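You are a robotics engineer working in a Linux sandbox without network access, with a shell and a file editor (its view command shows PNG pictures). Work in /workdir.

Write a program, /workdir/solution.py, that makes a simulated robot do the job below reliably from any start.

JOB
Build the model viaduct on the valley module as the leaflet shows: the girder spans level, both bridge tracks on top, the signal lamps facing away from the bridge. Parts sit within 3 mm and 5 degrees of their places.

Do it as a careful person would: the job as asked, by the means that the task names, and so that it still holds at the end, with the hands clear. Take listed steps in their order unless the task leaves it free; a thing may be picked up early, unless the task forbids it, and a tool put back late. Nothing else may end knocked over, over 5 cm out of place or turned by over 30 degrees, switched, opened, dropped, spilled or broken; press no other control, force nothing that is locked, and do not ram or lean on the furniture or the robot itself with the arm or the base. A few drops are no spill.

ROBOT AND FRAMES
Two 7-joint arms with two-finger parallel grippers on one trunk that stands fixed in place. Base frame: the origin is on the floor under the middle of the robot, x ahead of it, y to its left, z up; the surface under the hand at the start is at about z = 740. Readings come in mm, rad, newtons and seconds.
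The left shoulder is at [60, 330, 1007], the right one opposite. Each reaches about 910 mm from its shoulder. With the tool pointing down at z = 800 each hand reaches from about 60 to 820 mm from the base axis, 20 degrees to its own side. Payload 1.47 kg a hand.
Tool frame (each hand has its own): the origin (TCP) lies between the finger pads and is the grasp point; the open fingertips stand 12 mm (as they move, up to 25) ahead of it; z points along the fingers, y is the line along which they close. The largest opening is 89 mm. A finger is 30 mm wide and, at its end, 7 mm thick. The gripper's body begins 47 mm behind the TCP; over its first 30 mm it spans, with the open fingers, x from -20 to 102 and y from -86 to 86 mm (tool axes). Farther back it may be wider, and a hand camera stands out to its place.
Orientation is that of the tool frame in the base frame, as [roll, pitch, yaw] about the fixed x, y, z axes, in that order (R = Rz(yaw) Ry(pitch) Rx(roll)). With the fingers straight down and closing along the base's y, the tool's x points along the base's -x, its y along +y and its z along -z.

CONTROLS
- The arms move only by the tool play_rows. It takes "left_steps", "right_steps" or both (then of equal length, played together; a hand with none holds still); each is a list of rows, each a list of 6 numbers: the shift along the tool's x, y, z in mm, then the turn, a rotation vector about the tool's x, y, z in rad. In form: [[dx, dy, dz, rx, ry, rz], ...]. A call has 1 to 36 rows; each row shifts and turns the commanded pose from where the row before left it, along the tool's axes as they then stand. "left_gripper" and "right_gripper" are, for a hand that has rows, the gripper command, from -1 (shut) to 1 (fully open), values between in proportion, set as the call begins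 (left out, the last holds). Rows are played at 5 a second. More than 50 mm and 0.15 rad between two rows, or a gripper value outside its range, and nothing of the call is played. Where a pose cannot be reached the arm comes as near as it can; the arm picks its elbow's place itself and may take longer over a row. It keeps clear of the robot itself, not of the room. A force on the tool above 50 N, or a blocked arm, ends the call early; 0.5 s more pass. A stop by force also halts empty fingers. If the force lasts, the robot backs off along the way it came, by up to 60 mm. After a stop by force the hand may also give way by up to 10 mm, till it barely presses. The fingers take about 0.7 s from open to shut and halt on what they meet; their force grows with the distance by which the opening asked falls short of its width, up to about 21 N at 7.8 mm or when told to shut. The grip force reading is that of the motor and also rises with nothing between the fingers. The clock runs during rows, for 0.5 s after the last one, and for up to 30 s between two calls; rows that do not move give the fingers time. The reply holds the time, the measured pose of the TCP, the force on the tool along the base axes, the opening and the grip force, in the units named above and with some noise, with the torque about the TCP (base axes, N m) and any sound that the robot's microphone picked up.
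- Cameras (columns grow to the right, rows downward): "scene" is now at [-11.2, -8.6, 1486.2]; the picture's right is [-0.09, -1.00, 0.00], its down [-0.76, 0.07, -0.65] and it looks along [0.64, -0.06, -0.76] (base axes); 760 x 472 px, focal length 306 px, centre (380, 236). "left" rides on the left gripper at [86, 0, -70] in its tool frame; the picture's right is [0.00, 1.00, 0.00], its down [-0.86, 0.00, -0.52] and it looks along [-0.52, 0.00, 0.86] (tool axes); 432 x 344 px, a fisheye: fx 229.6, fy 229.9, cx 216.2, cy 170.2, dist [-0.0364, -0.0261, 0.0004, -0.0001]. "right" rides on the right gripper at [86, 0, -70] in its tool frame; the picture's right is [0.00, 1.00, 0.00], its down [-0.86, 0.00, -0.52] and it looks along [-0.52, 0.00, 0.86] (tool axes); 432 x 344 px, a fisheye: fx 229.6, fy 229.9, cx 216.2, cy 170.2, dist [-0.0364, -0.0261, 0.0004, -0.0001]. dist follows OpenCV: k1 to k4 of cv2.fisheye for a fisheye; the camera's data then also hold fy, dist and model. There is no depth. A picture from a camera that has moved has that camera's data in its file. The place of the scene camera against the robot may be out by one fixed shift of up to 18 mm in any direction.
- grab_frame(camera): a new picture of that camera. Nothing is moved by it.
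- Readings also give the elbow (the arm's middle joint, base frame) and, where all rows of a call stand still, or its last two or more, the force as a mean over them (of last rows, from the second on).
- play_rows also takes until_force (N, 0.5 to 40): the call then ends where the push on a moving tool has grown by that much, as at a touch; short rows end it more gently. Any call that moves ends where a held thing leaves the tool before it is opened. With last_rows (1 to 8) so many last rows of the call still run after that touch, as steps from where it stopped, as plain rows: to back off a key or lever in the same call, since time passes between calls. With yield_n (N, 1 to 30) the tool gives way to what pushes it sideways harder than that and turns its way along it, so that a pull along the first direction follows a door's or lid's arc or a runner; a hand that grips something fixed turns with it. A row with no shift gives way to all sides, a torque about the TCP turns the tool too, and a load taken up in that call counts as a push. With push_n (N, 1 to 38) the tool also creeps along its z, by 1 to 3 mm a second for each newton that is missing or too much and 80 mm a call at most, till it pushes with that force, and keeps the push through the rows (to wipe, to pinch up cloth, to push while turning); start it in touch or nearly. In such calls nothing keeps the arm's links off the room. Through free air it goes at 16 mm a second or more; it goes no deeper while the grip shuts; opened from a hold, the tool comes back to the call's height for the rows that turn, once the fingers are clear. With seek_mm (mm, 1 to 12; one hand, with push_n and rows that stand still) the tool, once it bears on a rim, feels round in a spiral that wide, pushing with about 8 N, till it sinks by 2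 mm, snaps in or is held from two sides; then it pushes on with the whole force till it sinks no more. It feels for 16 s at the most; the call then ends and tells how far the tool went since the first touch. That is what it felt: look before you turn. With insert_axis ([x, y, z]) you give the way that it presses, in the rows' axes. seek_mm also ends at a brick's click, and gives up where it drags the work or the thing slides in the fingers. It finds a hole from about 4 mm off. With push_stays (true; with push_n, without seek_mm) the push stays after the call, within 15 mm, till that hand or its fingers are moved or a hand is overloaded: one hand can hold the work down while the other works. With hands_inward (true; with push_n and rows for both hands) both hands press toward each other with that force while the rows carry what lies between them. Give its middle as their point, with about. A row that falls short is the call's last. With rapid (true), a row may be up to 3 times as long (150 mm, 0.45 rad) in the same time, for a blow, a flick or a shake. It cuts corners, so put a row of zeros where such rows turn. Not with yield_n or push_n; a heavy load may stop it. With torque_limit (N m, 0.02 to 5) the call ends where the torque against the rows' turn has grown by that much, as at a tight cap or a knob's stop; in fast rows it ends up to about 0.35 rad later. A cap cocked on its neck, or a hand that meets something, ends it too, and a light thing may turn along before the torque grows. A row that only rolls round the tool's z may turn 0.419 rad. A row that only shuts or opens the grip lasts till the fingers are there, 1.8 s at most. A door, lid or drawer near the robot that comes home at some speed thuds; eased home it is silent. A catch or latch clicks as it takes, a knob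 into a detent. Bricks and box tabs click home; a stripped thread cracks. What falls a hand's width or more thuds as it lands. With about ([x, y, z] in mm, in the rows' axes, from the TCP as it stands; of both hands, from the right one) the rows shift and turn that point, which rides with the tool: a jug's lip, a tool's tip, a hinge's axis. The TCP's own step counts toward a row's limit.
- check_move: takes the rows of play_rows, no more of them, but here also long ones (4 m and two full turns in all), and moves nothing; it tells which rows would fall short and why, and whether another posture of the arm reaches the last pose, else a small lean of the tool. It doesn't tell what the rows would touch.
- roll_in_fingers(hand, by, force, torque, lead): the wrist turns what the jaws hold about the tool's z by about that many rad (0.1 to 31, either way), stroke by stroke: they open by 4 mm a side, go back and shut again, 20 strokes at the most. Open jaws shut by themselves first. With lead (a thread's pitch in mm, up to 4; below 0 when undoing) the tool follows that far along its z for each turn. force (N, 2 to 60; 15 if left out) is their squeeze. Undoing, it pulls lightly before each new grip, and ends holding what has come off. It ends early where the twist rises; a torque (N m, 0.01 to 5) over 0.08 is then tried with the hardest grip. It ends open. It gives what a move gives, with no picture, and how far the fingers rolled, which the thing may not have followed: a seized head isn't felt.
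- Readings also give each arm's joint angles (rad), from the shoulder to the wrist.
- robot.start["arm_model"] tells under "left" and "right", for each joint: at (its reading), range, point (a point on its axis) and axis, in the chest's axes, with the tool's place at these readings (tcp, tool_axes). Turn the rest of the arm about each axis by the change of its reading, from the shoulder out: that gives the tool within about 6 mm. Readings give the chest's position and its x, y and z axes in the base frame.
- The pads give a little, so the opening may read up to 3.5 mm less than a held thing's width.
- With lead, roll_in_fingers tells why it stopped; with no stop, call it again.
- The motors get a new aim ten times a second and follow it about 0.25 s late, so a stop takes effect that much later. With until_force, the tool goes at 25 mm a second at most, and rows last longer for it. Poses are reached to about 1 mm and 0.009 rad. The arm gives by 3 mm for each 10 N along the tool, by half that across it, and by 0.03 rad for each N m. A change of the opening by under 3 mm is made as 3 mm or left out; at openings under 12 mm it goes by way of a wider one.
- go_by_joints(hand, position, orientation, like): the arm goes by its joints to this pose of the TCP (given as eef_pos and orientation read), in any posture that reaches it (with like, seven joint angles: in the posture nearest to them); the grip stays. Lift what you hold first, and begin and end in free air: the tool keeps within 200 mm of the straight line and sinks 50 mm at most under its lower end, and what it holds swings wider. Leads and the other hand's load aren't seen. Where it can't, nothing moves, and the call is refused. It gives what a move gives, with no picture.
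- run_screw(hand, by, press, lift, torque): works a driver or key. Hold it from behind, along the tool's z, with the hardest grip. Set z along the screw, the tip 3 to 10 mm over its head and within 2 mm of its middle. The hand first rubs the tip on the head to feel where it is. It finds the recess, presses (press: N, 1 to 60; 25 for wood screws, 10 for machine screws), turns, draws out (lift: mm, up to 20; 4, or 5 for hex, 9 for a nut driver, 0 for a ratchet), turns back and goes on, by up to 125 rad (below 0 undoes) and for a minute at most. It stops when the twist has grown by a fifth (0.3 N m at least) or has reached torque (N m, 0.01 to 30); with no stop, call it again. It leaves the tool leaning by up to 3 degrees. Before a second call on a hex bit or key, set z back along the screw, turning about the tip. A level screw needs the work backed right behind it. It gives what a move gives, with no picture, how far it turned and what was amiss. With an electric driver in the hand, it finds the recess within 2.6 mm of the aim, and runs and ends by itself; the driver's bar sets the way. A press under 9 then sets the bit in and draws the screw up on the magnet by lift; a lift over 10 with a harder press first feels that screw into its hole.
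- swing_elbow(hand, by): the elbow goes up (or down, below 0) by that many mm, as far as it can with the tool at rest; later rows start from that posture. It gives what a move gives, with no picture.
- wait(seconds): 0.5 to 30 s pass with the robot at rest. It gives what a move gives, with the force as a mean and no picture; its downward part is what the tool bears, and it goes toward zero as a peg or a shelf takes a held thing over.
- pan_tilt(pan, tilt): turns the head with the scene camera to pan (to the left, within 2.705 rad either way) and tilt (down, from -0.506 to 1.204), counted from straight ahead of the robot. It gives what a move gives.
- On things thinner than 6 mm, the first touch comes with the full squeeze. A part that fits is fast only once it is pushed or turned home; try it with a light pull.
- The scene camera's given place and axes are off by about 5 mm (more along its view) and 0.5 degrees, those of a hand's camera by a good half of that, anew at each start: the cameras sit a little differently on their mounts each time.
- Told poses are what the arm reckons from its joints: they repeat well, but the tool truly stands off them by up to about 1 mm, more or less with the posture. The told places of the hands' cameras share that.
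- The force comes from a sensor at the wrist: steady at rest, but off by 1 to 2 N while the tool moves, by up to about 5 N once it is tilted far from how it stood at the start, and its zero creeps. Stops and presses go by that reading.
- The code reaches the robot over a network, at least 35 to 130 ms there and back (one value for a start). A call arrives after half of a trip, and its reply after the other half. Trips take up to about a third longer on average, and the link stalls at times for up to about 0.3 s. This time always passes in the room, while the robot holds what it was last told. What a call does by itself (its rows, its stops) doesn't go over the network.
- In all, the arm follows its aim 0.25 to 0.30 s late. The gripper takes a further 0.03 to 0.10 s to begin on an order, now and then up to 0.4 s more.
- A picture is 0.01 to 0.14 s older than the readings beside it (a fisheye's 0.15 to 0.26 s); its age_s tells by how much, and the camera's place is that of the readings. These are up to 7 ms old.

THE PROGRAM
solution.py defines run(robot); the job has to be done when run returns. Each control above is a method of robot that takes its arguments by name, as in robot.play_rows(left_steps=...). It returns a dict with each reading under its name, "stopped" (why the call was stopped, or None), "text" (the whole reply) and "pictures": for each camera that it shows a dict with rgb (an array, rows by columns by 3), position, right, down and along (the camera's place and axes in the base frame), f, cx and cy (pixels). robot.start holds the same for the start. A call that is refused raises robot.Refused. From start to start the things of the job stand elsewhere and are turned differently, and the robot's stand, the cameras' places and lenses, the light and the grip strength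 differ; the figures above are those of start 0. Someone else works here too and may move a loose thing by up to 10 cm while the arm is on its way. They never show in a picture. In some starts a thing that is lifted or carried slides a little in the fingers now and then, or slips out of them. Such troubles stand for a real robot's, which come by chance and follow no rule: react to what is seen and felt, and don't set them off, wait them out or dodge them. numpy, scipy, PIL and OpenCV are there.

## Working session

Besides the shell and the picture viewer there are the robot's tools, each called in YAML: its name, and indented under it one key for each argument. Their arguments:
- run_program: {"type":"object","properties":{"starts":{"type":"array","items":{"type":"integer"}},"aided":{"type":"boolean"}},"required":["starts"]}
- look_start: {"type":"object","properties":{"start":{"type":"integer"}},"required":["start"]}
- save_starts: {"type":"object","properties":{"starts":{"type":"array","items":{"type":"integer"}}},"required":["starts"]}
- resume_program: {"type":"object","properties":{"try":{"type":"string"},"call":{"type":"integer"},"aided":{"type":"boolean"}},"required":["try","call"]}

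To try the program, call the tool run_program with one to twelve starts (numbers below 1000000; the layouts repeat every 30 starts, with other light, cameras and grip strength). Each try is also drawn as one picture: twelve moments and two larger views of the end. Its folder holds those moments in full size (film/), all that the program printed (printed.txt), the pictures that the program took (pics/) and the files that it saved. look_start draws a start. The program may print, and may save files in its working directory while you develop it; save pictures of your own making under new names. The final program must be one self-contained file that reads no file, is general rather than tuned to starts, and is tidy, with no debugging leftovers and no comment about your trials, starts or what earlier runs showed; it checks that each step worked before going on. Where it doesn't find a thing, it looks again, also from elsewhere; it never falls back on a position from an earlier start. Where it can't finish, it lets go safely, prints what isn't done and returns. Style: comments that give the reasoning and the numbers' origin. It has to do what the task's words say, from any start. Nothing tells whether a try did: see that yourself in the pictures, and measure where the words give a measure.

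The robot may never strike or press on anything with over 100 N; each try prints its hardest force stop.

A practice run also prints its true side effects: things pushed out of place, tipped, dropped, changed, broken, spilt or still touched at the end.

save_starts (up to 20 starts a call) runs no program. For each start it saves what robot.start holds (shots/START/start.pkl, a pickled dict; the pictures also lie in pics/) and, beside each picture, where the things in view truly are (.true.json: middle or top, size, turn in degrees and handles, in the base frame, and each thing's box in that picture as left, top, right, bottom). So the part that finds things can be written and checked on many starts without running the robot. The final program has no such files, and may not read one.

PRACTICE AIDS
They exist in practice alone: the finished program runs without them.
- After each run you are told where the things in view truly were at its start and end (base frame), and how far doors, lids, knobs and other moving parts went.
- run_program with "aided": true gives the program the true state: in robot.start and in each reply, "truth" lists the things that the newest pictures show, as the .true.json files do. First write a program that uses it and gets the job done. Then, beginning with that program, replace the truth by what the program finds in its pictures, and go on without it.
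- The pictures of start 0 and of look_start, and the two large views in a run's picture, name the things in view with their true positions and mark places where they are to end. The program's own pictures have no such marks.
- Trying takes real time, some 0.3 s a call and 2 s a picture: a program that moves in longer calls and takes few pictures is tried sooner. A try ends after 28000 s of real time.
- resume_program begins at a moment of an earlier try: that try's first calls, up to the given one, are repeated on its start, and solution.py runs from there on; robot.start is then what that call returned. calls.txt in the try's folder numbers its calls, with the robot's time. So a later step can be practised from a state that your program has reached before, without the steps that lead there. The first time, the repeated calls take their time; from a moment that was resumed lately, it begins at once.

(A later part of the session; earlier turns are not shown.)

```bash
cd /workdir && cat src/f_find.py
```

```text
# ---------------------------------------------------------------- finding things

def on_table(x, y, degrees):
    return pose((x, y, TABLE)) @ turn_z(degrees)


def stands(where):
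    """Whether a pose is upright on the table, as nearly as it can be measured."""
    return where[2, 2] > 0.998 and abs(where[2, 3] - TABLE) < 2


def flat(x):
    """A twist from a shift and a turn on the table."""
    return np.array([x[0], x[1], 0, 0, 0, x[2]])


def find_module(view, around, reach, step):
    """The module's pose near a guess, and its edges' support. It is the one large green thing on the bench."""
    # Walls and bench are near grey, so the picture's median colour stands for that of the light.
    rgb = cv2.GaussianBlur(view.rgb / np.median(view.rgb.reshape(-1, 3), 0), (0, 0), 1.0)
    green = np.clip((rgb[..., 1] - rgb[..., [0, 2]].max(2)) / (rgb[..., 1] + 0.1) / 0.1, 0, 1).astype(np.float32)
    # It is green but for the river, its shore and the banks' inner walls; the table round it is not.
    points, normals, _, blocks = MODULE.skin(18.0)
    bare = (normals[:, 0] == 0) & ((np.abs(points[:, 1] + 43) < 30) | (normals[:, 1] * points[:, 1] < -190))
    apron = Solid([block((-85, 20), 265, (-1, 0))]).skin(18.0)[0]
    ground = blocks < len(GROUND) - 3
    points, sign = np.r_[points[ground], apron], np.r_[np.where(bare[ground], -1, 1), -np.ones(len(apron))]
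    seen = view.sees(apply(around, points), [(MODULE, around)]) & (points[:, 2] >= 0)
    seen &= (points[:, 2] > 0) | (MODULE.distance(points) > 3)
    shifts = np.array([(x, y, 0) for x, y in itertools.product(np.arange(-reach, reach + 1, step), repeat=2)])
    guesses = []
    for turned in (around @ turn_z(degrees) for degrees in np.arange(-7, 8) * step / 4):
        scores = sample(green, view.project(apply(turned, points[seen]) + shifts[:, None])) @ sign[seen]
        guesses.append((scores.max(), shifted(turned, shifts[scores.argmax()])))
    fits = []
    for _, where in sorted(guesses, key=lambda guess: -guess[0])[:3]:
        for reaches in ((6, 4, 3), (3, 2, 1.5)):
            sighting = Sighting(view, MODULE, where, lambda x: inv(view.place) @ nudged(where, flat(x)))
            x, support = fit([sighting], (10, 10, 0.05), reaches)
            where = nudged(where, flat(x))
        fits.append((where, support))
    return max(fits, key=lambda found: found[1])


def calibrate(views, module, others=()):
    """Fits the module's pose and how each hand's camera truly sits to views of the module from all sides."""
    hands = list(dict.fromkeys(view.hand for view in views))
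    # A camera may sit some mm off across its view, more along it, and about 0.3 degrees askew.
    doubt, x = [2, 2, 0.01] + [2, 2, 4, 0.005, 0.005, 0.005] * len(hands), None

    def camera(view, x):
        return nudged(view.told, x[3 + 6 * hands.index(view.hand):])

    for reaches in ((8, 6, 4), (3, 2, 1.5, 1.5)):
        sightings = [Sighting(view, MODULE, module if x is None else nudged(module, flat(x)),
                              lambda x, view=view: inv(camera(view, x)) @ nudged(module, flat(x)), others) for view in views]
        x, support = fit(sightings, doubt, reaches, x)
        for view in views:
            view.place = camera(view, x)
    for hand, correction in zip(hands, x[3:].reshape(-1, 6)):
        hand.correction = correction
    return nudged(module, flat(x)), support


@functools.lru_cache(None)
def shown(shape, up):
    """A hundred pieces of the edges that views from above show best, when a shape has this side up."""
    eyes = Rotation.align_vectors([up], [Z])[0].apply([(150 * np.cos(a), 150 * np.sin(a), 220) for a in np.arange(8) * np.pi / 4])
    share = np.mean([shape.facing(eye) for eye in eyes], 0) * np.linalg.norm(shape.pieces, axis=1)
    picks = np.searchsorted(np.cumsum(share), spread(100, 1) * share.sum())
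    return shape.points[picks], unit(shape.pieces[picks])


def edge_field(view, known):
    """A picture's edges as vectors of twice their angle and up to 1 long, with those of the known solids wiped out."""
    field = -((view.slopes[0] + 1j * view.slopes[1]) ** 2).sum(2)
    field /= np.abs(field) + 500 ** 2       # an edge five times as steep as the grain counts half
    field = np.dstack([field.real, field.imag]).astype(np.float32)
    for solid, where in known:
        edges = Sighting(view, solid, where, lambda _: inv(view.place) @ where, [other for other in known if other[1] is not where])
        ends = [edges.pixels(None, edges.points + edges.pieces * side) for side in (-0.5, 0.5)]
        cv2.polylines(field, np.rint(np.stack(ends, 1)).astype(np.int32), False, 0, 5)
        # Courses of stone and sleepers have many more edges than their shapes list.
        if solid not in (MODULE, SPAN.shape):
            for corners in view.project(apply(where, solid.blocks)):
                cv2.fillConvexPoly(field, cv2.convexHull(np.rint(corners).astype(np.int32)), 0)
    return field


def peaks(scores, apart, count):
    """The highest cells of a map, more than so many cells apart."""
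    found = np.argwhere((scores > 0) & (scores >= cv2.dilate(scores, np.ones((2 * apart + 1,) * 2))))
    return found[np.argsort(-scores[tuple(found.T)])[:count]]


class Evidence:
    """What edges a set of views shows in the space over the table, gathered in a grid in the module's frame.

    A true edge shows at the same cell from all sides and adds up; what only lines up from one side
    cancels. Each cell holds half of a symmetric matrix E, in 60ths: d.E.d tells how well an edge along d fits.
    """

    CELL, CORNER, CELLS = np.array([2.0, 2.0, 4.0]), np.array([-304, -560, 0]), (304, 592, 48)
    I, J = np.triu_indices(3)
    TWICE = np.where(I == J, 1, 2)

    def __init__(self, views, module, known=()):
        """With known solids it leaves out their edges and the bench's."""
        self.module = module
        self.sums = np.zeros((6, self.CELLS[2], *self.CELLS[:2]), np.int8)
        # The mapping is smooth, so it is worked out for the middles of tiles of 8 by 8 cells, and one tile beyond.
        tiles = np.stack(np.meshgrid(*[np.arange(-4.5, n + 8, 8) for n in self.CELLS[:2]], 0, indexing='ij'), -1)[:, :, 0]
        fields, walls = [edge_field(view, known) for view in views], Solid([*MODULE.blocks[:len(GROUND) - 3], BENCH[1]])
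        for layer in range(self.CELLS[2]):
            # One or two views alone prove little, so two that show nothing are counted in.
            points, weights = self.CORNER + (tiles + layer * Z) * self.CELL, np.full(np.array(self.CELLS[:2]) // 8, 2.0)
            totals = np.zeros((6, *self.CELLS[:2]), np.float32)
            for view, field in zip(views, fields):
                at, *moved = [view.project(apply(module, points + step)) for step in (0, X, Y, Z)]
                ways = ((np.array(moved) - at) @ (1, 1j))[:, 1:-1, 1:-1]
                # A view counts in full where it resolves 1.25 mm and not at all beyond 2.5 mm.
                scale = (np.abs(ways) ** 2).sum(0) / 2 + 1e-6
                weight = np.clip(np.sqrt(scale) * 2.5 - 1, 0, 1) * view.covers(at[1:-1, 1:-1], 12)
                if not weight.any():
                    continue
                weight[weight > 0] *= ~walls.hides(apply(inv(module), view.place[:3, 3]), points[1:-1, 1:-1][weight > 0], -8)
                edges = cv2.split(cv2.remap(field, cv2.resize(at.astype(np.float32), None, fx=8, fy=8)[8:-8, 8:-8], None, cv2.INTER_LINEAR))
                for total, factor in zip(totals, (ways[self.I] * ways[self.J] * weight / scale).astype(np.complex64)):
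                    for edge, share in zip(edges, (factor.real, factor.imag)):
                        cv2.accumulateProduct(edge, share.repeat(8, 0).repeat(8, 1), total)
                weights = weights + weight
            totals /= weights.repeat(8, 0).repeat(8, 1)
            # The bench's edges and seams run right across the table, and look like a signal's mast anywhere along them.
            for axis in (0, 1) if known else ():
                cells = np.arange(*(TABLE_TOP[axis] - self.CORNER[axis]) // 2, 5)
                through = np.median(totals.take(cells, 1 + axis), 1 + axis, keepdims=True)
                totals -= totals.clip(np.minimum(through, 0), np.maximum(through, 0))
            self.sums[:, layer] = np.rint(60 * totals)

    def within(self, focus, corner, size):
        """Which cells of a level map lie within 160 mm of a focus; with no focus, all do."""
        points = np.stack(np.meshgrid(*map(np.arange, size), 0, indexing='ij'), -1)[:, :, 0] * self.CELL + corner
        return True if focus is None else np.linalg.norm((apply(self.module, points) - focus)[..., :2], axis=-1) < 160

    def factors(self, ways):
        """What a cell's six numbers count for edges along these ways. From above, an upright edge shows 0.4 more faintly."""
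        return (ways[..., self.I] * ways[..., self.J] * self.TWICE / (1 - 0.4 * ways[..., 2:] ** 2)).astype(np.float32)

    def scores(self, kind, attitude, low, size):
        """How well the edges bear out a part turned so, with its middle in each cell of a box that begins at a point."""
        points, ways = shown(kind.rough, tuple(np.rint(4 * attitude[2, :3]) / 4))
        cells = np.rint((apply(attitude, points - kind.middle) + low - self.CORNER) / self.CELL).astype(int)
        rows, columns, layers = size
        score = np.zeros((layers, rows, columns), np.float32)
        for (i, j, k), factors in zip(cells.clip(0, np.subtract(self.CELLS, size)), self.factors(ways @ attitude[:3, :3].T)):
            for channel in np.flatnonzero(np.abs(factors) > 0.05):
                score += factors[channel] * self.sums[channel, k:k + layers, i:i + rows, j:j + columns]
        return score.transpose(1, 2, 0)

    def resting(self, kind, rest, count, focus=None):
        """The poses in which the edges best bear out a part that rests so on the table."""
        corners, whole = apply(rest, kind.corners - kind.middle), 360 / (len(kind.turns) if abs(rest[2, 2]) > 0.9 else 1)
        low, size = np.r_[TABLE_TOP[:, 0], -corners[:, 2].min()], (*np.diff(TABLE_TOP)[:, 0] // 2, 1)
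        # From one turn to the next no corner moves by more than 3 mm.
        turns = np.linspace(0, whole, int(np.radians(whole) * np.linalg.norm(corners[:, :2], axis=1).max() / 3) + 1, endpoint=False)
        best, best_turn = np.zeros((2, *size[:2]))
        for degrees in turns:
            scores = self.scores(kind, turn_z(degrees) @ rest, low, size)[..., 0]
            best, best_turn = np.maximum(best, scores), np.where(scores > best, degrees, best_turn)
        return [self.module @ pose(low + (i, j, 0) * self.CELL) @ turn_z(best_turn[i, j]) @ rest @ pose(-kind.middle)
                for i, j in peaks(best * self.within(focus, low, size[:2]), 4, count)]

    def heaps(self, relief, count, focus):
        """The places with the most edges within 40 mm over the known surfaces: each with its middle and its strongest cells."""
        x, y, z = [corner + cell * np.arange(n) for corner, cell, n in zip(self.CORNER, self.CELL, self.CELLS)]
        ground = relief.heights(np.stack(np.meshgrid(x, y, indexing='ij'), -1))
        inside = [(a > low + 6) & (a < high - 10) for a, (low, high) in zip((x, y), TABLE_TOP)]
        strength = np.einsum('c,czxy,czxy->zxy', self.TWICE.astype(np.float32), self.sums, self.sums)
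        strength *= strength
        strength *= (z[:, None, None] > ground + 2) & (z[:, None, None] < ground + 40)
        strength *= np.outer(*inside) & self.within(focus, self.CORNER, self.CELLS[:2])
        found = []
        for i, j in peaks(cv2.blur(strength.sum(0), (15, 15)), 9, count):
            near = np.s_[..., i - 20:i + 21, j - 20:j + 21]
            strongest = np.argsort(-strength[near], axis=None)[:400]
            found.append((np.array([x[i], y[j], np.median(z[strongest // 41 ** 2])]), self.sums[near].reshape(6, -1)[:, strongest]))
        return found

    def frames(self, cells, count):
        """The sets of three square axes along which some cells' edges run best; all parts' edges run so."""
        frames, found = Rotation.random(5000, random_state=1).as_matrix(), []
        scores = ((self.factors(frames.transpose(0, 2, 1)) @ cells).max(1).clip(0) ** 4).sum(1)
        for _ in range(count):
            found.append(pose_along((0, 0, 0), frames[scores.argmax()].T))
            scores[np.abs(frames.transpose(0, 2, 1) @ found[-1][:3, :3]).max(1).min(1) > np.cos(np.radians(16))] = -1
        return found

    def best_near(self, kind, attitude, middle, reach):
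        """The best score of a part turned so with its middle within reach of a point, and its pose in the module's frame."""
        half = np.ceil(reach / self.CELL).astype(int)
        low = np.maximum(middle - half * self.CELL, (*TABLE_TOP[:, 0], 4))
        scores = self.scores(kind, attitude, low, 2 * half + 1)
        return scores.max(), pose(low + np.unravel_index(scores.argmax(), scores.shape) * self.CELL) @ attitude

    def lying(self, kind, heap, count):
        """The poses of any attitude at a heap of edges that these bear out best."""
        middle, cells = heap
        turns = [pose(turn=turn) for turn in Rotation.create_group('O').as_rotvec()]
        turns = [turn for turn in turns if len(kind.turns) == 1 or turn[:3, 0].sum() > 0]
        reach = np.array([0.6 * (kind.high - kind.middle).max() + 12] * 2 + [20])
        attitudes = [frame @ turn for frame in self.frames(cells, 3) for turn in turns]
        tries = [self.best_near(kind, attitude, middle, reach) for attitude in attitudes if kind.overturns or attitude[2, 2] > -0.75]
        found = []
        for best in sorted(tries, key=lambda found: -found[0])[:count]:
            for angle in (0.14, 0.14, 0.07, 0.07, 0.035):
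                attitude = shifted(best[1], -best[1][:3, 3])
                best = max([best] + [self.best_near(kind, attitude @ pose(turn=turn), best[1][:3, 3], 4) for turn in np.r_[np.eye(3), -np.eye(3)] * angle],
                           key=lambda found: found[0])
            found.append((best[0], self.module @ best[1] @ pose(-kind.middle)))
        return found


# How far a part may be from a guess, along and about its own axes. Upright on the table it can't
# sink or tilt, but the told poses err a little.
STANDING, ANYHOW = np.array([3, 3, 0.3, 0.002, 0.002, 0.1]), np.array([3, 3, 3, 0.08, 0.08, 0.08])
SURE = 0.62     # support: a right pose seen from close by has 0.7 to 0.9, a wrong one under 0.6


def refine(kind, guess, views, others, doubt, reaches=(4, 3, 2, 1.5)):
    """Lays a part on its edges in the views. Gives its pose and their support."""
    frame, local, x = guess @ pose(kind.middle), pose(-kind.middle), np.zeros(6)
    for some in (reaches[:-2], reaches[-2:]):
        sightings = [Sighting(view, kind.shape, nudged(frame, x) @ local,
                              lambda x, back=inv(view.place) @ frame: nudged(back, x) @ local, others) for view in views]
        x, support = fit(sightings, doubt, some, x)
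    return nudged(frame, x) @ local, support


def by_its_ends(kind, where, views, others):
    """A fitted pose, shifted along a span's or a track's length if its ends show plainly elsewhere.

    Their long edges and sleepers fit nearly as well several sleepers off. So three of them in a row
    are laid on the views, and of these the free stretch is taken whose edges show best.
    """
    if kind not in (SPAN, TRACK):
        return where
    length, places, gains = 2 * kind.high[0], [], []
    inner = np.abs(kind.shape.points[:, 0]) < kind.high[0] - 0.3
    for view, on in itertools.product(views, (-length, 0, length)):
        laid = where @ pose((on, 0, 0))
        sighting = Sighting(view, kind.shape, laid, lambda _: inv(view.place) @ laid, others, inner)
        places += list(sighting.points[:, 0] + on)
        gains += list(sighting.support(None) - 0.5)
    shifts = SLEEPER * np.arange(-(length // SLEEPER), length // SLEEPER + 1)
    scores = (np.abs(np.subtract.outer(shifts, places)) < length / 2) @ np.array(gains)
    # In a close view one sleeper more or less is worth about 8. Another stretch has to win by 2, and not by being unseen.
    scores[shifts == 0] = scores[shifts == 0].clip(0) + 2
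    # Its neighbours in the row look the same, so its floor or keel must not lie in any other thing.
    for shift in shifts[np.argsort(-scores)]:
        core = apply(where, np.linspace((shift - length / 2 + 3, 5, 2), (shift + length / 2 - 3, 5, 2), 40))
        if not shift or all(solid.distance(apply(inv(place), core)).min() > 0 for solid, place in others):
            return where @ pose((shift, 0, 0))


def measure(kind, guess, views, others, doubt):
    """Like refine, but rails, sleepers and courses of stone also fit rows off: so it hops on, by 4 mm or to its ends, while that fits better."""
    half, best = kind.high - kind.middle, refine(kind, guess, views, others, doubt)
    sizes = np.r_[4, 4, 4, 4 / np.sqrt(half @ half - half ** 2)]
    hops = [pose(kind.middle) @ nudged(np.eye(4), hop * sign) @ pose(-kind.middle) for hop in np.diag(sizes)[doubt > sizes / 5] for sign in (1, -1)]
    for _ in range(4):
        guesses = [best[0] @ hop for hop in hops] + [by_its_ends(kind, best[0], views, others)]
        better = max((refine(kind, guess, views, others, doubt) for guess in guesses), key=lambda found: found[1])
        if better[1] < best[1] + 0.015:
            break
        best = better
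    return best


def overlap(kind, where, solids):
    """How deep a part would lie in the solids."""
    return max(-solid.distance(apply(inv(place) @ where, kind.skin[0][::9])).min() for solid, place in solids)


def height_of(cloud, where):
    return apply(where, cloud)[:, 2].min() - TABLE


def nearest_views(views, point, others):
    return sorted((view for view in views if view.sees(point[None], others)[0]),
                  key=lambda view: np.linalg.norm(view.place[:3, 3] - point))[:5]


Find = collections.namedtuple('Find', 'support kind where')


def clash(a, b):
    """Whether two finds take up the same room."""
    middles = [apply(find.where, find.kind.middle) for find in (a, b)]
    return np.linalg.norm(middles[0] - middles[1]) < 11 or max(overlap(p.kind, p.where, [(q.kind.hull, q.where)]) for p, q in ((a, b), (b, a))) > 3.5


def best_of(finds, wanted):
    """One kind fits some edges of another, but the true kind has the better support and takes the place."""
    found, left = [], collections.Counter(wanted)
    for find in sorted(finds, key=lambda find: -find.support):
        if left[find.kind] and find.support > 0.47 and not any(clash(find, other) for other in found):
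            found.append(find)
            left[find.kind] -= 1
    return found


def tested(kind, guess, views, others, doubt):
    """The finds that come of a guess and of its lookalikes, if some views show it and it doesn't lie inside something."""
    near, finds = nearest_views(views, apply(guess, kind.middle), others), []
    if len(near) < 2 or overlap(kind, guess, others) > 8:
        return []
    for turned in (guess @ turn for turn in kind.lookalikes if kind.overturns or (guess @ turn)[2, 2] > -0.75):
        where, support = refine(kind, turned, near, others, doubt)
        if 0.4 < support < 0.75:
            where, support = measure(kind, where, near, others, doubt)
        if overlap(kind, where, others) < 4 and height_of(kind.corners, where) > -4:
            # Upside down, a span shows only edges that it also has when upright; so it has to fit much better that way.
            finds.append(Find(support - 0.12 * (where[2, 2] < -0.75), kind, where))
    return finds


def shaken(kind, guess, views, others):
    """The three poses that fit best out of 300 strewn within about 12 mm of a guess."""
    frame, local, half = guess @ pose(kind.middle), pose(-kind.middle), kind.high - kind.middle
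    sightings = [Sighting(view, kind.shape, guess, lambda x, back=inv(view.place) @ frame: nudged(back, x) @ local, others)
                 for view in nearest_views(views, frame[:3, 3], others)[:3]]
    doubt = np.r_[6, 6, 4, np.minimum(0.2, 6 / np.sqrt(half @ half - half ** 2))]
    starts = np.random.default_rng(len(views)).normal(size=(300, 6)) * doubt
    tries = sorted((fit(sightings, doubt, (3, 2), start) for start in starts), key=lambda found: -found[1])
    return [nudged(frame, x) @ local for x, _ in tries[:3]]


def search(views, module, wanted, others, seats, traces):
    """Finds as many parts of each kind as are wanted. Gives the finds, and places that may hold more.

    Most parts stand on the table. If some are not plainly there, it tries the other ways to lie on
    the table, the empty seats, and any attitude at places with edges that nothing known explains:
    first round the traces, where such parts last were, as the other kits' edges crowd out faint ones.
    Last it tries all round those seats and round what fits only so-so.
    """
    def unsettled():
        sure = [find for find in best_of(finds, wanted) if find.support > SURE]
        return wanted - collections.Counter(find.kind for find in sure), others + [(find.kind.shape, find.where) for find in sure]

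    evidence, finds, places, foci, left_out = Evidence(views, module), [], [], [], 0
    for kind, count in wanted.items():
        for guess in evidence.resting(kind, UPRIGHT[0], count + 7):
            finds += tested(kind, guess, views, others, STANDING)
    for sought, focus in [*traces, (None, None)]:
        missing, known = unsettled()
        if not missing:
            break
        if sought:
            still_there = [apply(where, sought.middle) for shape, where in known if shape is sought.shape]
            if not missing[sought] or any(np.linalg.norm(focus - point) < 30 for point in still_there + foci):
                continue
            foci.append(focus)
        if left_out != len(known):
            evidence, left_out = Evidence(views, module, known), len(known)
        relief = Relief(module, [*known, (Solid(TALL_THINGS), module)])
        heaps = evidence.heaps(relief, 7 if sought else 18, focus)
        places += [apply(module, middle) for middle, _ in heaps]
        for kind in missing:
            guesses = sorted((guess for heap in heaps for guess in evidence.lying(kind, heap, 3)), key=lambda guess: -guess[0])
            # A part lies on something; the edges of other things also line up in mid-air.
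            guesses = [guess for _, guess in guesses if relief.room(kind.cloud, guess, floor=6)[0] < 6][:10 * missing[kind]]
            guesses += [guess for rest in sum(kind.rests, []) for guess in evidence.resting(kind, rest, 6, focus)]
            for guess in guesses + [seat for other, seat in seats if other is kind]:
                finds += tested(kind, guess, views, known, ANYHOW)
    missing, known = unsettled()
    weak = [(find.kind, find.where) for find in best_of([find for find in finds if find.support <= SURE], missing + missing)]
    for kind, around in weak + [(kind, shifted(seat, (0, 0, 5))) for kind, seat in seats if missing[kind]]:
        for guess in shaken(kind, around, views, known):
            finds += tested(kind, guess, views, known, ANYHOW)
    return best_of(finds, wanted), places


def looks_of(kind, where, view):
    """Points over what a view shows of a part, and the pattern there."""
    points, normals = kind.skin
    points = points[(unit(apply(inv(where), view.place[:3, 3]) - points) * normals).sum(1) > 0.2]
    points = points[view.sees(apply(where, points), [(kind.shape, where)])]
    return points, sample(view.detail, view.project(apply(where, points)))


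def likeness(looks, where, view):
    """How well a part at a pose shows the pattern that it showed before: a correlation, 1 at best."""
    points, before = looks
    now = sample(view.detail, view.project(apply(where, points))) if len(points) else before
    return before @ now / (np.linalg.norm(before) * np.linalg.norm(now) + 1)


def find_in_hand(kind, hold, looks, view, others):
    """A held part's pose in the tool's frame, its support, and whether it has plainly slid from `hold`.

    The pads fix it across the grip, but it may sink some mm and shift or swing along them. Each
    fit is weighed by its support, worth about 60 independent edges, against how far it strays.
    Parallel edges also fit one row off, but then the part doesn't look as it did a moment ago.
    """
    across = view.tool[:3, 1]
    along = unit(np.cross(across, -Z))
    pads = pose_along(apply(view.tool, (0, 0, 10)), [along, across, np.cross(along, across)])
    local, tries = inv(pads) @ view.tool @ hold, []
    sighting = Sighting(view, kind.shape, view.tool @ hold, None, others)
    twist = 0.03 if kind is SIGNAL else 0.01        # the pads can't square up the thin edges of a signal's head
    # Each way it may have slid: how far it sank, the doubts along, down and in the swing, and how unlikely that is.
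    slides = [(0, 1.2, 0.5, 0.012, 0), (2.5, 2.2, 1.8, 0.05, 2.5), (8, 3, 2.2, 0.07, 5), (14, 4, 2.2, 0.15, 8), (20, 4, 2.2, 0.2, 9)]
    for sunk, *doubts, unlikely in slides if looks else slides[:1]:
        frame, doubt = pads @ pose((0, 0, sunk)), np.array([doubts[0], 0.7, doubts[1], 0.01, doubts[2], twist])
        sighting.relative = lambda x, back=inv(view.place) @ frame: nudged(back, x) @ local
        starts = itertools.product((-1, 0, 1), [0], (-0.5, 1), [0], (-1.7, -0.85, 0, 0.85, 1.7), [0]) if sunk else [0]
        for start in starts:
            x, support = fit([sighting], doubt, (3, 2, 1.5, 1.5), doubt * start)
            where = nudged(frame, x) @ local
            score = 60 * support - unlikely - ((x / doubt) ** 2).sum() / 2 + (20 * likeness(looks, where, view) if looks else 0)
            tries.append((score, inv(view.tool) @ where, support, sunk > 0))
        best = max(tries, key=lambda found: found[0])[1:]
        if sunk > 5 and best[1] > SURE:
            break
    return best


def site_shift(view, seat, solids):
    """Where the things round a seat appear against where they are reckoned to be.

    The arm's small errors move the camera with them, so what is seen in one picture with the held
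    part is a better guide than the reckoning. They come to about 0.7 mm, but in some postures to 2 mm,
    which is 5 px from close by; so edges are sought both near and that far, and the better fit is taken.
    """
    frame, sightings = pose(seat[:3, 3]), []
    for shape, where in solids:
        near = np.linalg.norm(apply(where, shape.points) - seat[:3, 3], axis=1) < 110
        sightings.append(Sighting(view, shape, where, lambda x, where=where: inv(view.place) @ nudged(frame, x) @ inv(frame) @ where,
                                  [other for other in solids if other[1] is not where], near))
    fits = [fit(sightings, (0.7, 0.7, 0.5, 1e-4, 1e-4, 0.002), reaches) for reaches in ((3, 2, 1.5), (5, 4, 3, 2, 1.5))]
    return nudged(frame, max(fits, key=lambda found: found[1])[0]) @ inv(frame)
```

```bash
cd /workdir && cat src/h_look.py
```

```text
# ---------------------------------------------------------------- keeping track of where things are

# Where the left hand's camera stands for a survey, in the module's frame, and which way it looks; the
# right hand's views are their mirror images. Together they show every part of the table from several sides.
SURVEY = [((-260, 60, 250), 0), ((-250, 290, 250), 0), ((-60, 320, 250), 0), ((-75, 60, 215), 0), ((-130, 10, 250), 90),
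          ((0, 0, 220), 90), ((-10, 190, 270), 90), ((-110, 430, 250), 270), ((20, 410, 250), 270), ((0, 130, 220), 270)]


class Watcher(Mover):
    def __init__(self, robot):
        super().__init__(robot)
        self.module = None
        self.parts = []         # those that lie at known places
        self.traces = []        # each part's kind and place before the last move, and the older ones of missing parts
        self.failures = []      # the tool's poses and openings with which taking or dragging a part failed
        self.doubted = []       # places at which a part once seemed to be gone; they are not doubted twice
        self.unfound = None     # the parts that the last survey left missing
        self.stale = True       # whether the table has to be surveyed before the next move

    def solids(self, but=None):
        return [(MODULE, self.module), *[(part.kind.shape, part.where) for part in self.parts if part is not but]]

    def built(self, but=None):
        return [(MODULE, self.module), *[(part.kind.shape, part.where) for part in self.parts
                                         if part.step is not None and part is not but]]

    def seat_of(self, step):
        _, at, degrees = STEPS[step]
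        return self.module @ pose(at) @ turn_z(degrees)

    def enter(self, part, where):
        """Takes a measured pose for a part's place, and tells from it whether the part is built in or stands on the table."""
        kind, part.step = part.kind, None
        for step, degrees in itertools.product(range(len(STEPS)), kind.turns):
            seat = self.seat_of(step) @ turn_z(degrees)
            shift, turn = gap(seat @ pose(kind.middle), where @ pose(kind.middle))
            # The job allows 3 mm and 5 degrees. Sockets, pins and girders hold a part that is down within 3 degrees,
            # which is finer than it can be measured on a signal; an end that has caught stands 4.5 mm high or more.
            ends = apply(where, [(x, 0, 0) for x in (kind.low[0], kind.high[0])])[:, 2] - seat[2, 3]
            if STEPS[step][0] is kind and shift < 2.8 and turn < 15 and where[2, 2] > np.cos(np.radians(4.5)) and ends.max() < 2.2:
                part.where, part.step = seat, step
                return
        if stands(where):
            where = on_table(*where[:2, 3], np.degrees(np.arctan2(where[1, 0], where[0, 0])))
        height = height_of(kind.corners, where)
        part.where = shifted(where, (0, 0, -height * (height < 1.5)))

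    def viewpoint(self, hand, camera, heading):
        """A pose with the fingers down and the camera at a place, facing about the heading; None if there is none in easy reach."""
        poses = [camera @ pose((0, 0, higher)) @ turn_z(heading + more * hand.side) @ DOWN @ pose(-MOUNT[:3, 3])
                 for higher in (0, 40, 80) for more in (0, 15, -15, 30, -30, 45)]
        joints = hand.inverse(poses)
        good = (joints[:, 2] == 0) & (joints[:, 6] < 2.2) & (self.relief.room(gripper_cloud(89), poses) >= 8)
        return poses[good.argmax()] if good.any() else None

    def views_round(self, point, above, count, views=(), but=None):
        """Adds close pictures of a place to those given till there are so many, from sides as far apart as can be reached."""
        views, others, options = list(views), self.solids(but), []
        for hand, heading in itertools.product(self.hands, range(0, 360, 30)):
            poses = [pose(point + (0, 0, above + up)) @ turn_z(heading) @ pose((-back, 0, 0)) @ DOWN
                     for up, back in ((0, -10), (35, 0), (10, 55), (70, 0), (45, 70), (110, 0), (60, 130))]
            for rank, (tool, joints) in enumerate(zip(poses, hand.inverse(poses))):
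                if (joints[2] == 0 and self.relief.room(gripper_cloud(89), tool, floor=20)[0] >= 10 and not any(
                        solid.hides(apply(inv(place) @ tool, MOUNT[:3, 3]), apply(inv(place), [point]), -1)[0] for solid, place in others)):
                    options.append((hand, tool, joints, rank))
                    break

        def worth(option):
            hand, tool, joints, rank = option
            apart = min([gap(view.tool, tool)[1] for view in views] + [90 if count < 3 else 180])
            return apart - 6 * rank - 30 * hand.parked - 3 * np.abs(joints - self.read(hand, 'joint angles')).max()

        while len(views) < count and options:
            hand, tool, _, _ = options.pop(max(range(len(options)), key=lambda i: worth(options[i])))
            for view in self.look_from(hand, tool):
                # The arm's small errors move its camera; what stands fast round the place shows by how much.
                view.place = inv(site_shift(view, pose(point), self.built(but))) @ view.place
                views.append(view)
        return views

    def examine(self, part, least):
        """Measures a part's pose from close by, and gives the pictures. With less than the least support it counts as lost."""
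        self.relief = relief_of(self.module, self.parts)
        above = apply(part.where, part.kind.corners)[:, 2].max() - part.middle[2] + 45
        views, guess, step = [], part.where, part.step
        for count, enough in ((2, SURE), (4, least)):
            views = self.views_round(apply(guess, part.kind.middle), above, count, views, part)
            where, support = measure(part.kind, guess, views, self.solids(but=part), ANYHOW)
            # A fallen part, and a span most of all, is easily taken for one turned the other way.
            if where[2, 2] < 0.9 or (part.kind.overturns and support < SURE):
                for find in tested(part.kind, where, views, self.solids(but=part), ANYHOW):
                    if find.support > support + 0.04:
                        note('flipped', support, find.support)
                        support, _, where = find
            D = inv(guess @ pose(part.kind.middle)) @ where @ pose(part.kind.middle)
            note('left', D[:3, 3], np.degrees(turn_of(D)), support)
            self.enter(part, where)
            # One that still seems to sit where it was built in needs less proof: another may lie on it.
            if len(views) > 1 and support > enough - 0.08 * (step is not None and part.step == step):
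                return views
        self.parts.remove(part)
        return views

    def locate_module(self):
        """Finds the module from the head, then closely from a hand above it."""
        for hand in self.hands:
            self.travel(hand, hand.parking)
        for (pan, tilt), hand in zip(((-0.1, 0.88), (0.15, 0.8), (-0.35, 0.95), (-0.1, 0.7)), self.hands[::-1] * 2):
            self.call('pan_tilt', pan=pan, tilt=tilt)
            self.call('wait', seconds=0.5)
            scene = View(self.robot.grab_frame(camera='scene')['pictures']['scene'])
            rough, support = find_module(scene, on_table(600, 0, 0), 250, 10)
            self.relief = relief_of(rough, self.parts)
            if support < 0.5 or (where := self.viewpoint(hand, rough @ pose((-206, 0, 330)), 0)) is None:
                continue
            self.travel(hand, where)
            view = self.look(hand)
            module, support = calibrate([view], find_module(view, rough, 40, 4)[0])
            note('module', module[:2, 3], turn_of(module)[2], support)
            if support > 0.65:
                return module
            self.travel(hand, hand.parking)
        raise Trouble('the valley module was not found')

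    def overview(self):
        """Pictures of the whole table from both hands; they also fix the module's pose and the cameras' own errors."""
        if self.module is None:
            self.module = self.locate_module()
        # Until the parts are found, one may stand anywhere on the table.
        self.relief = Relief(self.module, [*self.solids(), (Solid([*BENCH, block(215, 430, (0, 102))]), self.module)])
        views = []
        for hand, ((x, y, z), heading) in itertools.product(self.hands, SURVEY):
            if (where := self.viewpoint(hand, self.module @ pose((x, y * hand.side, z)), heading * hand.side)) is not None:
                views += self.look_from(hand, where)
        self.module, support = calibrate(views, self.module, self.solids()[1:])
        note('survey', len(views), self.module[:2, 3], turn_of(self.module)[2], support)
        if support < 0.6:
            self.module = None
            raise Trouble('the module is no longer where it was')
        return views

    def check_built(self, views):
        """Makes sure that what was built in still sits right; what the views leave in doubt is looked at closely."""
        for part in sorted((part for part in self.parts if part.step is not None), key=lambda part: -part.step):
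            others, step = self.solids(but=part), part.step
            # A covered part shows too few edges to be measured; had it moved, what rests on it would not sit right.
            if lying_over(part.kind, part.where, [other for other in self.parts if other.step is not None and other.step > step]):
                continue
            near = nearest_views(views, part.middle, others[:1])
            where, support = refine(part.kind, part.where, near, others, ANYHOW / 2)
            self.enter(part, by_its_ends(part.kind, where, near, others))
            note('built', part.kind.name, gap(self.seat_of(step), where), support, part.step == step)
            if part.step != step or support < 0.5:
                part.where, part.step = self.seat_of(step), step
                views += self.examine(part, 0.54)

    def open_steps(self):
        return sorted(set(range(len(STEPS))) - {part.step for part in self.parts})

    def missing(self):
        return collections.Counter(kind for kind, _, _ in STEPS) - collections.Counter(part.kind for part in self.parts)

    def find_missing(self, views, least):
        """Searches the views for the missing parts and measures the doubtful ones. Gives places that may hold more."""
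        # A part falls into a seat only from above it, which is once what it rests on is there.
        steps = self.open_steps()
        seats = [(STEPS[step][0], self.seat_of(step)) for step in steps if step < 5 or step > 10 or steps[0] >= (5 if step < 9 else 9)]
        finds, places = search(views, self.module, self.missing(), self.solids(), seats, self.last_held + self.traces)
        found = [Part(find.kind, find.where) for find in finds]
        self.parts += found
        for part, find in zip(found, finds):
            note('found', find.kind.name, find.support, find.where[:3, 3], find.where[2, :3])
            if find.support < SURE or not stands(find.where):
                views += self.examine(part, least)
        return places

    def survey(self):
        """Finds the loose parts and checks those built in. While any is missing, it looks closely at likely places."""
        self.parts = [part for part in self.parts if part.step is not None]
        views, visited = self.overview(), []
        for part in self.parts:
            part.where = self.seat_of(part.step)
        # A part that fits only so-so is taken for found once a search with close views has nothing better.
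        for least in (SURE, 0.58, 0.55, 0.53):
            places = self.find_missing(views, least) if self.missing() else []
            if least == SURE:
                self.check_built(views)
            self.relief = relief_of(self.module, self.parts)
            fresh = (place for place in places if all(np.linalg.norm(place - other) > 50 for other in visited))
            for place in itertools.islice(fresh, 3 if self.missing() else 0):
                note('place', place)
                visited.append(place)
                views += self.views_round(place, 105, 3)
        # What is still missing may lie under another part; it is sought again when its step comes.
        self.stale, self.unfound = False, self.missing()

    def confirm(self, part, view):
        """Whether a part still shows where it is thought to be, within a sleeper; if it is upright, its pose is made more exact."""
        where, support = measure(part.kind, part.where, [view], self.solids(but=part), STANDING / 2)
        note('confirm', part.kind.name, gap(part.where, where), support)
        there = support > 0.38 and np.linalg.norm(apply(where, part.kind.middle) - part.middle) < SLEEPER + 1
        if there and support > 0.5 and where[2, 2] > 0.99:
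            part.where = where
        return there

    def check_neighbours(self, view, around):
        """Makes sure that the loose parts near a place haven't been moved, as far as the view shows them."""
        for part in self.parts:
            if (part.step is not None or np.linalg.norm(part.where[:2, 3] - around[:2, 3]) > 180
                    or any(np.linalg.norm(part.middle - place) < 3 for place in self.doubted)):
                continue
            shape = part.kind.shape
            sighting = Sighting(view, shape, part.where, lambda x: inv(view.place) @ shifted(part.where, (*x, 0)), self.solids(but=part))
            # Most edges of a track's sleepers are hidden from any side.
            if len(sighting.points) > (0.12 if part.kind is TRACK else 0.3) * len(shape.points):
                support = fit([sighting], (1, 1), (2, 1.5))[1]
                note('near', part.kind.name, support)
                if support < 0.38:
                    self.stale = True
                    self.doubted.append(part.middle)
                    view.hand.balks.append(part.middle)
                    raise Trouble(f'the {part.kind.name} has been moved')
```

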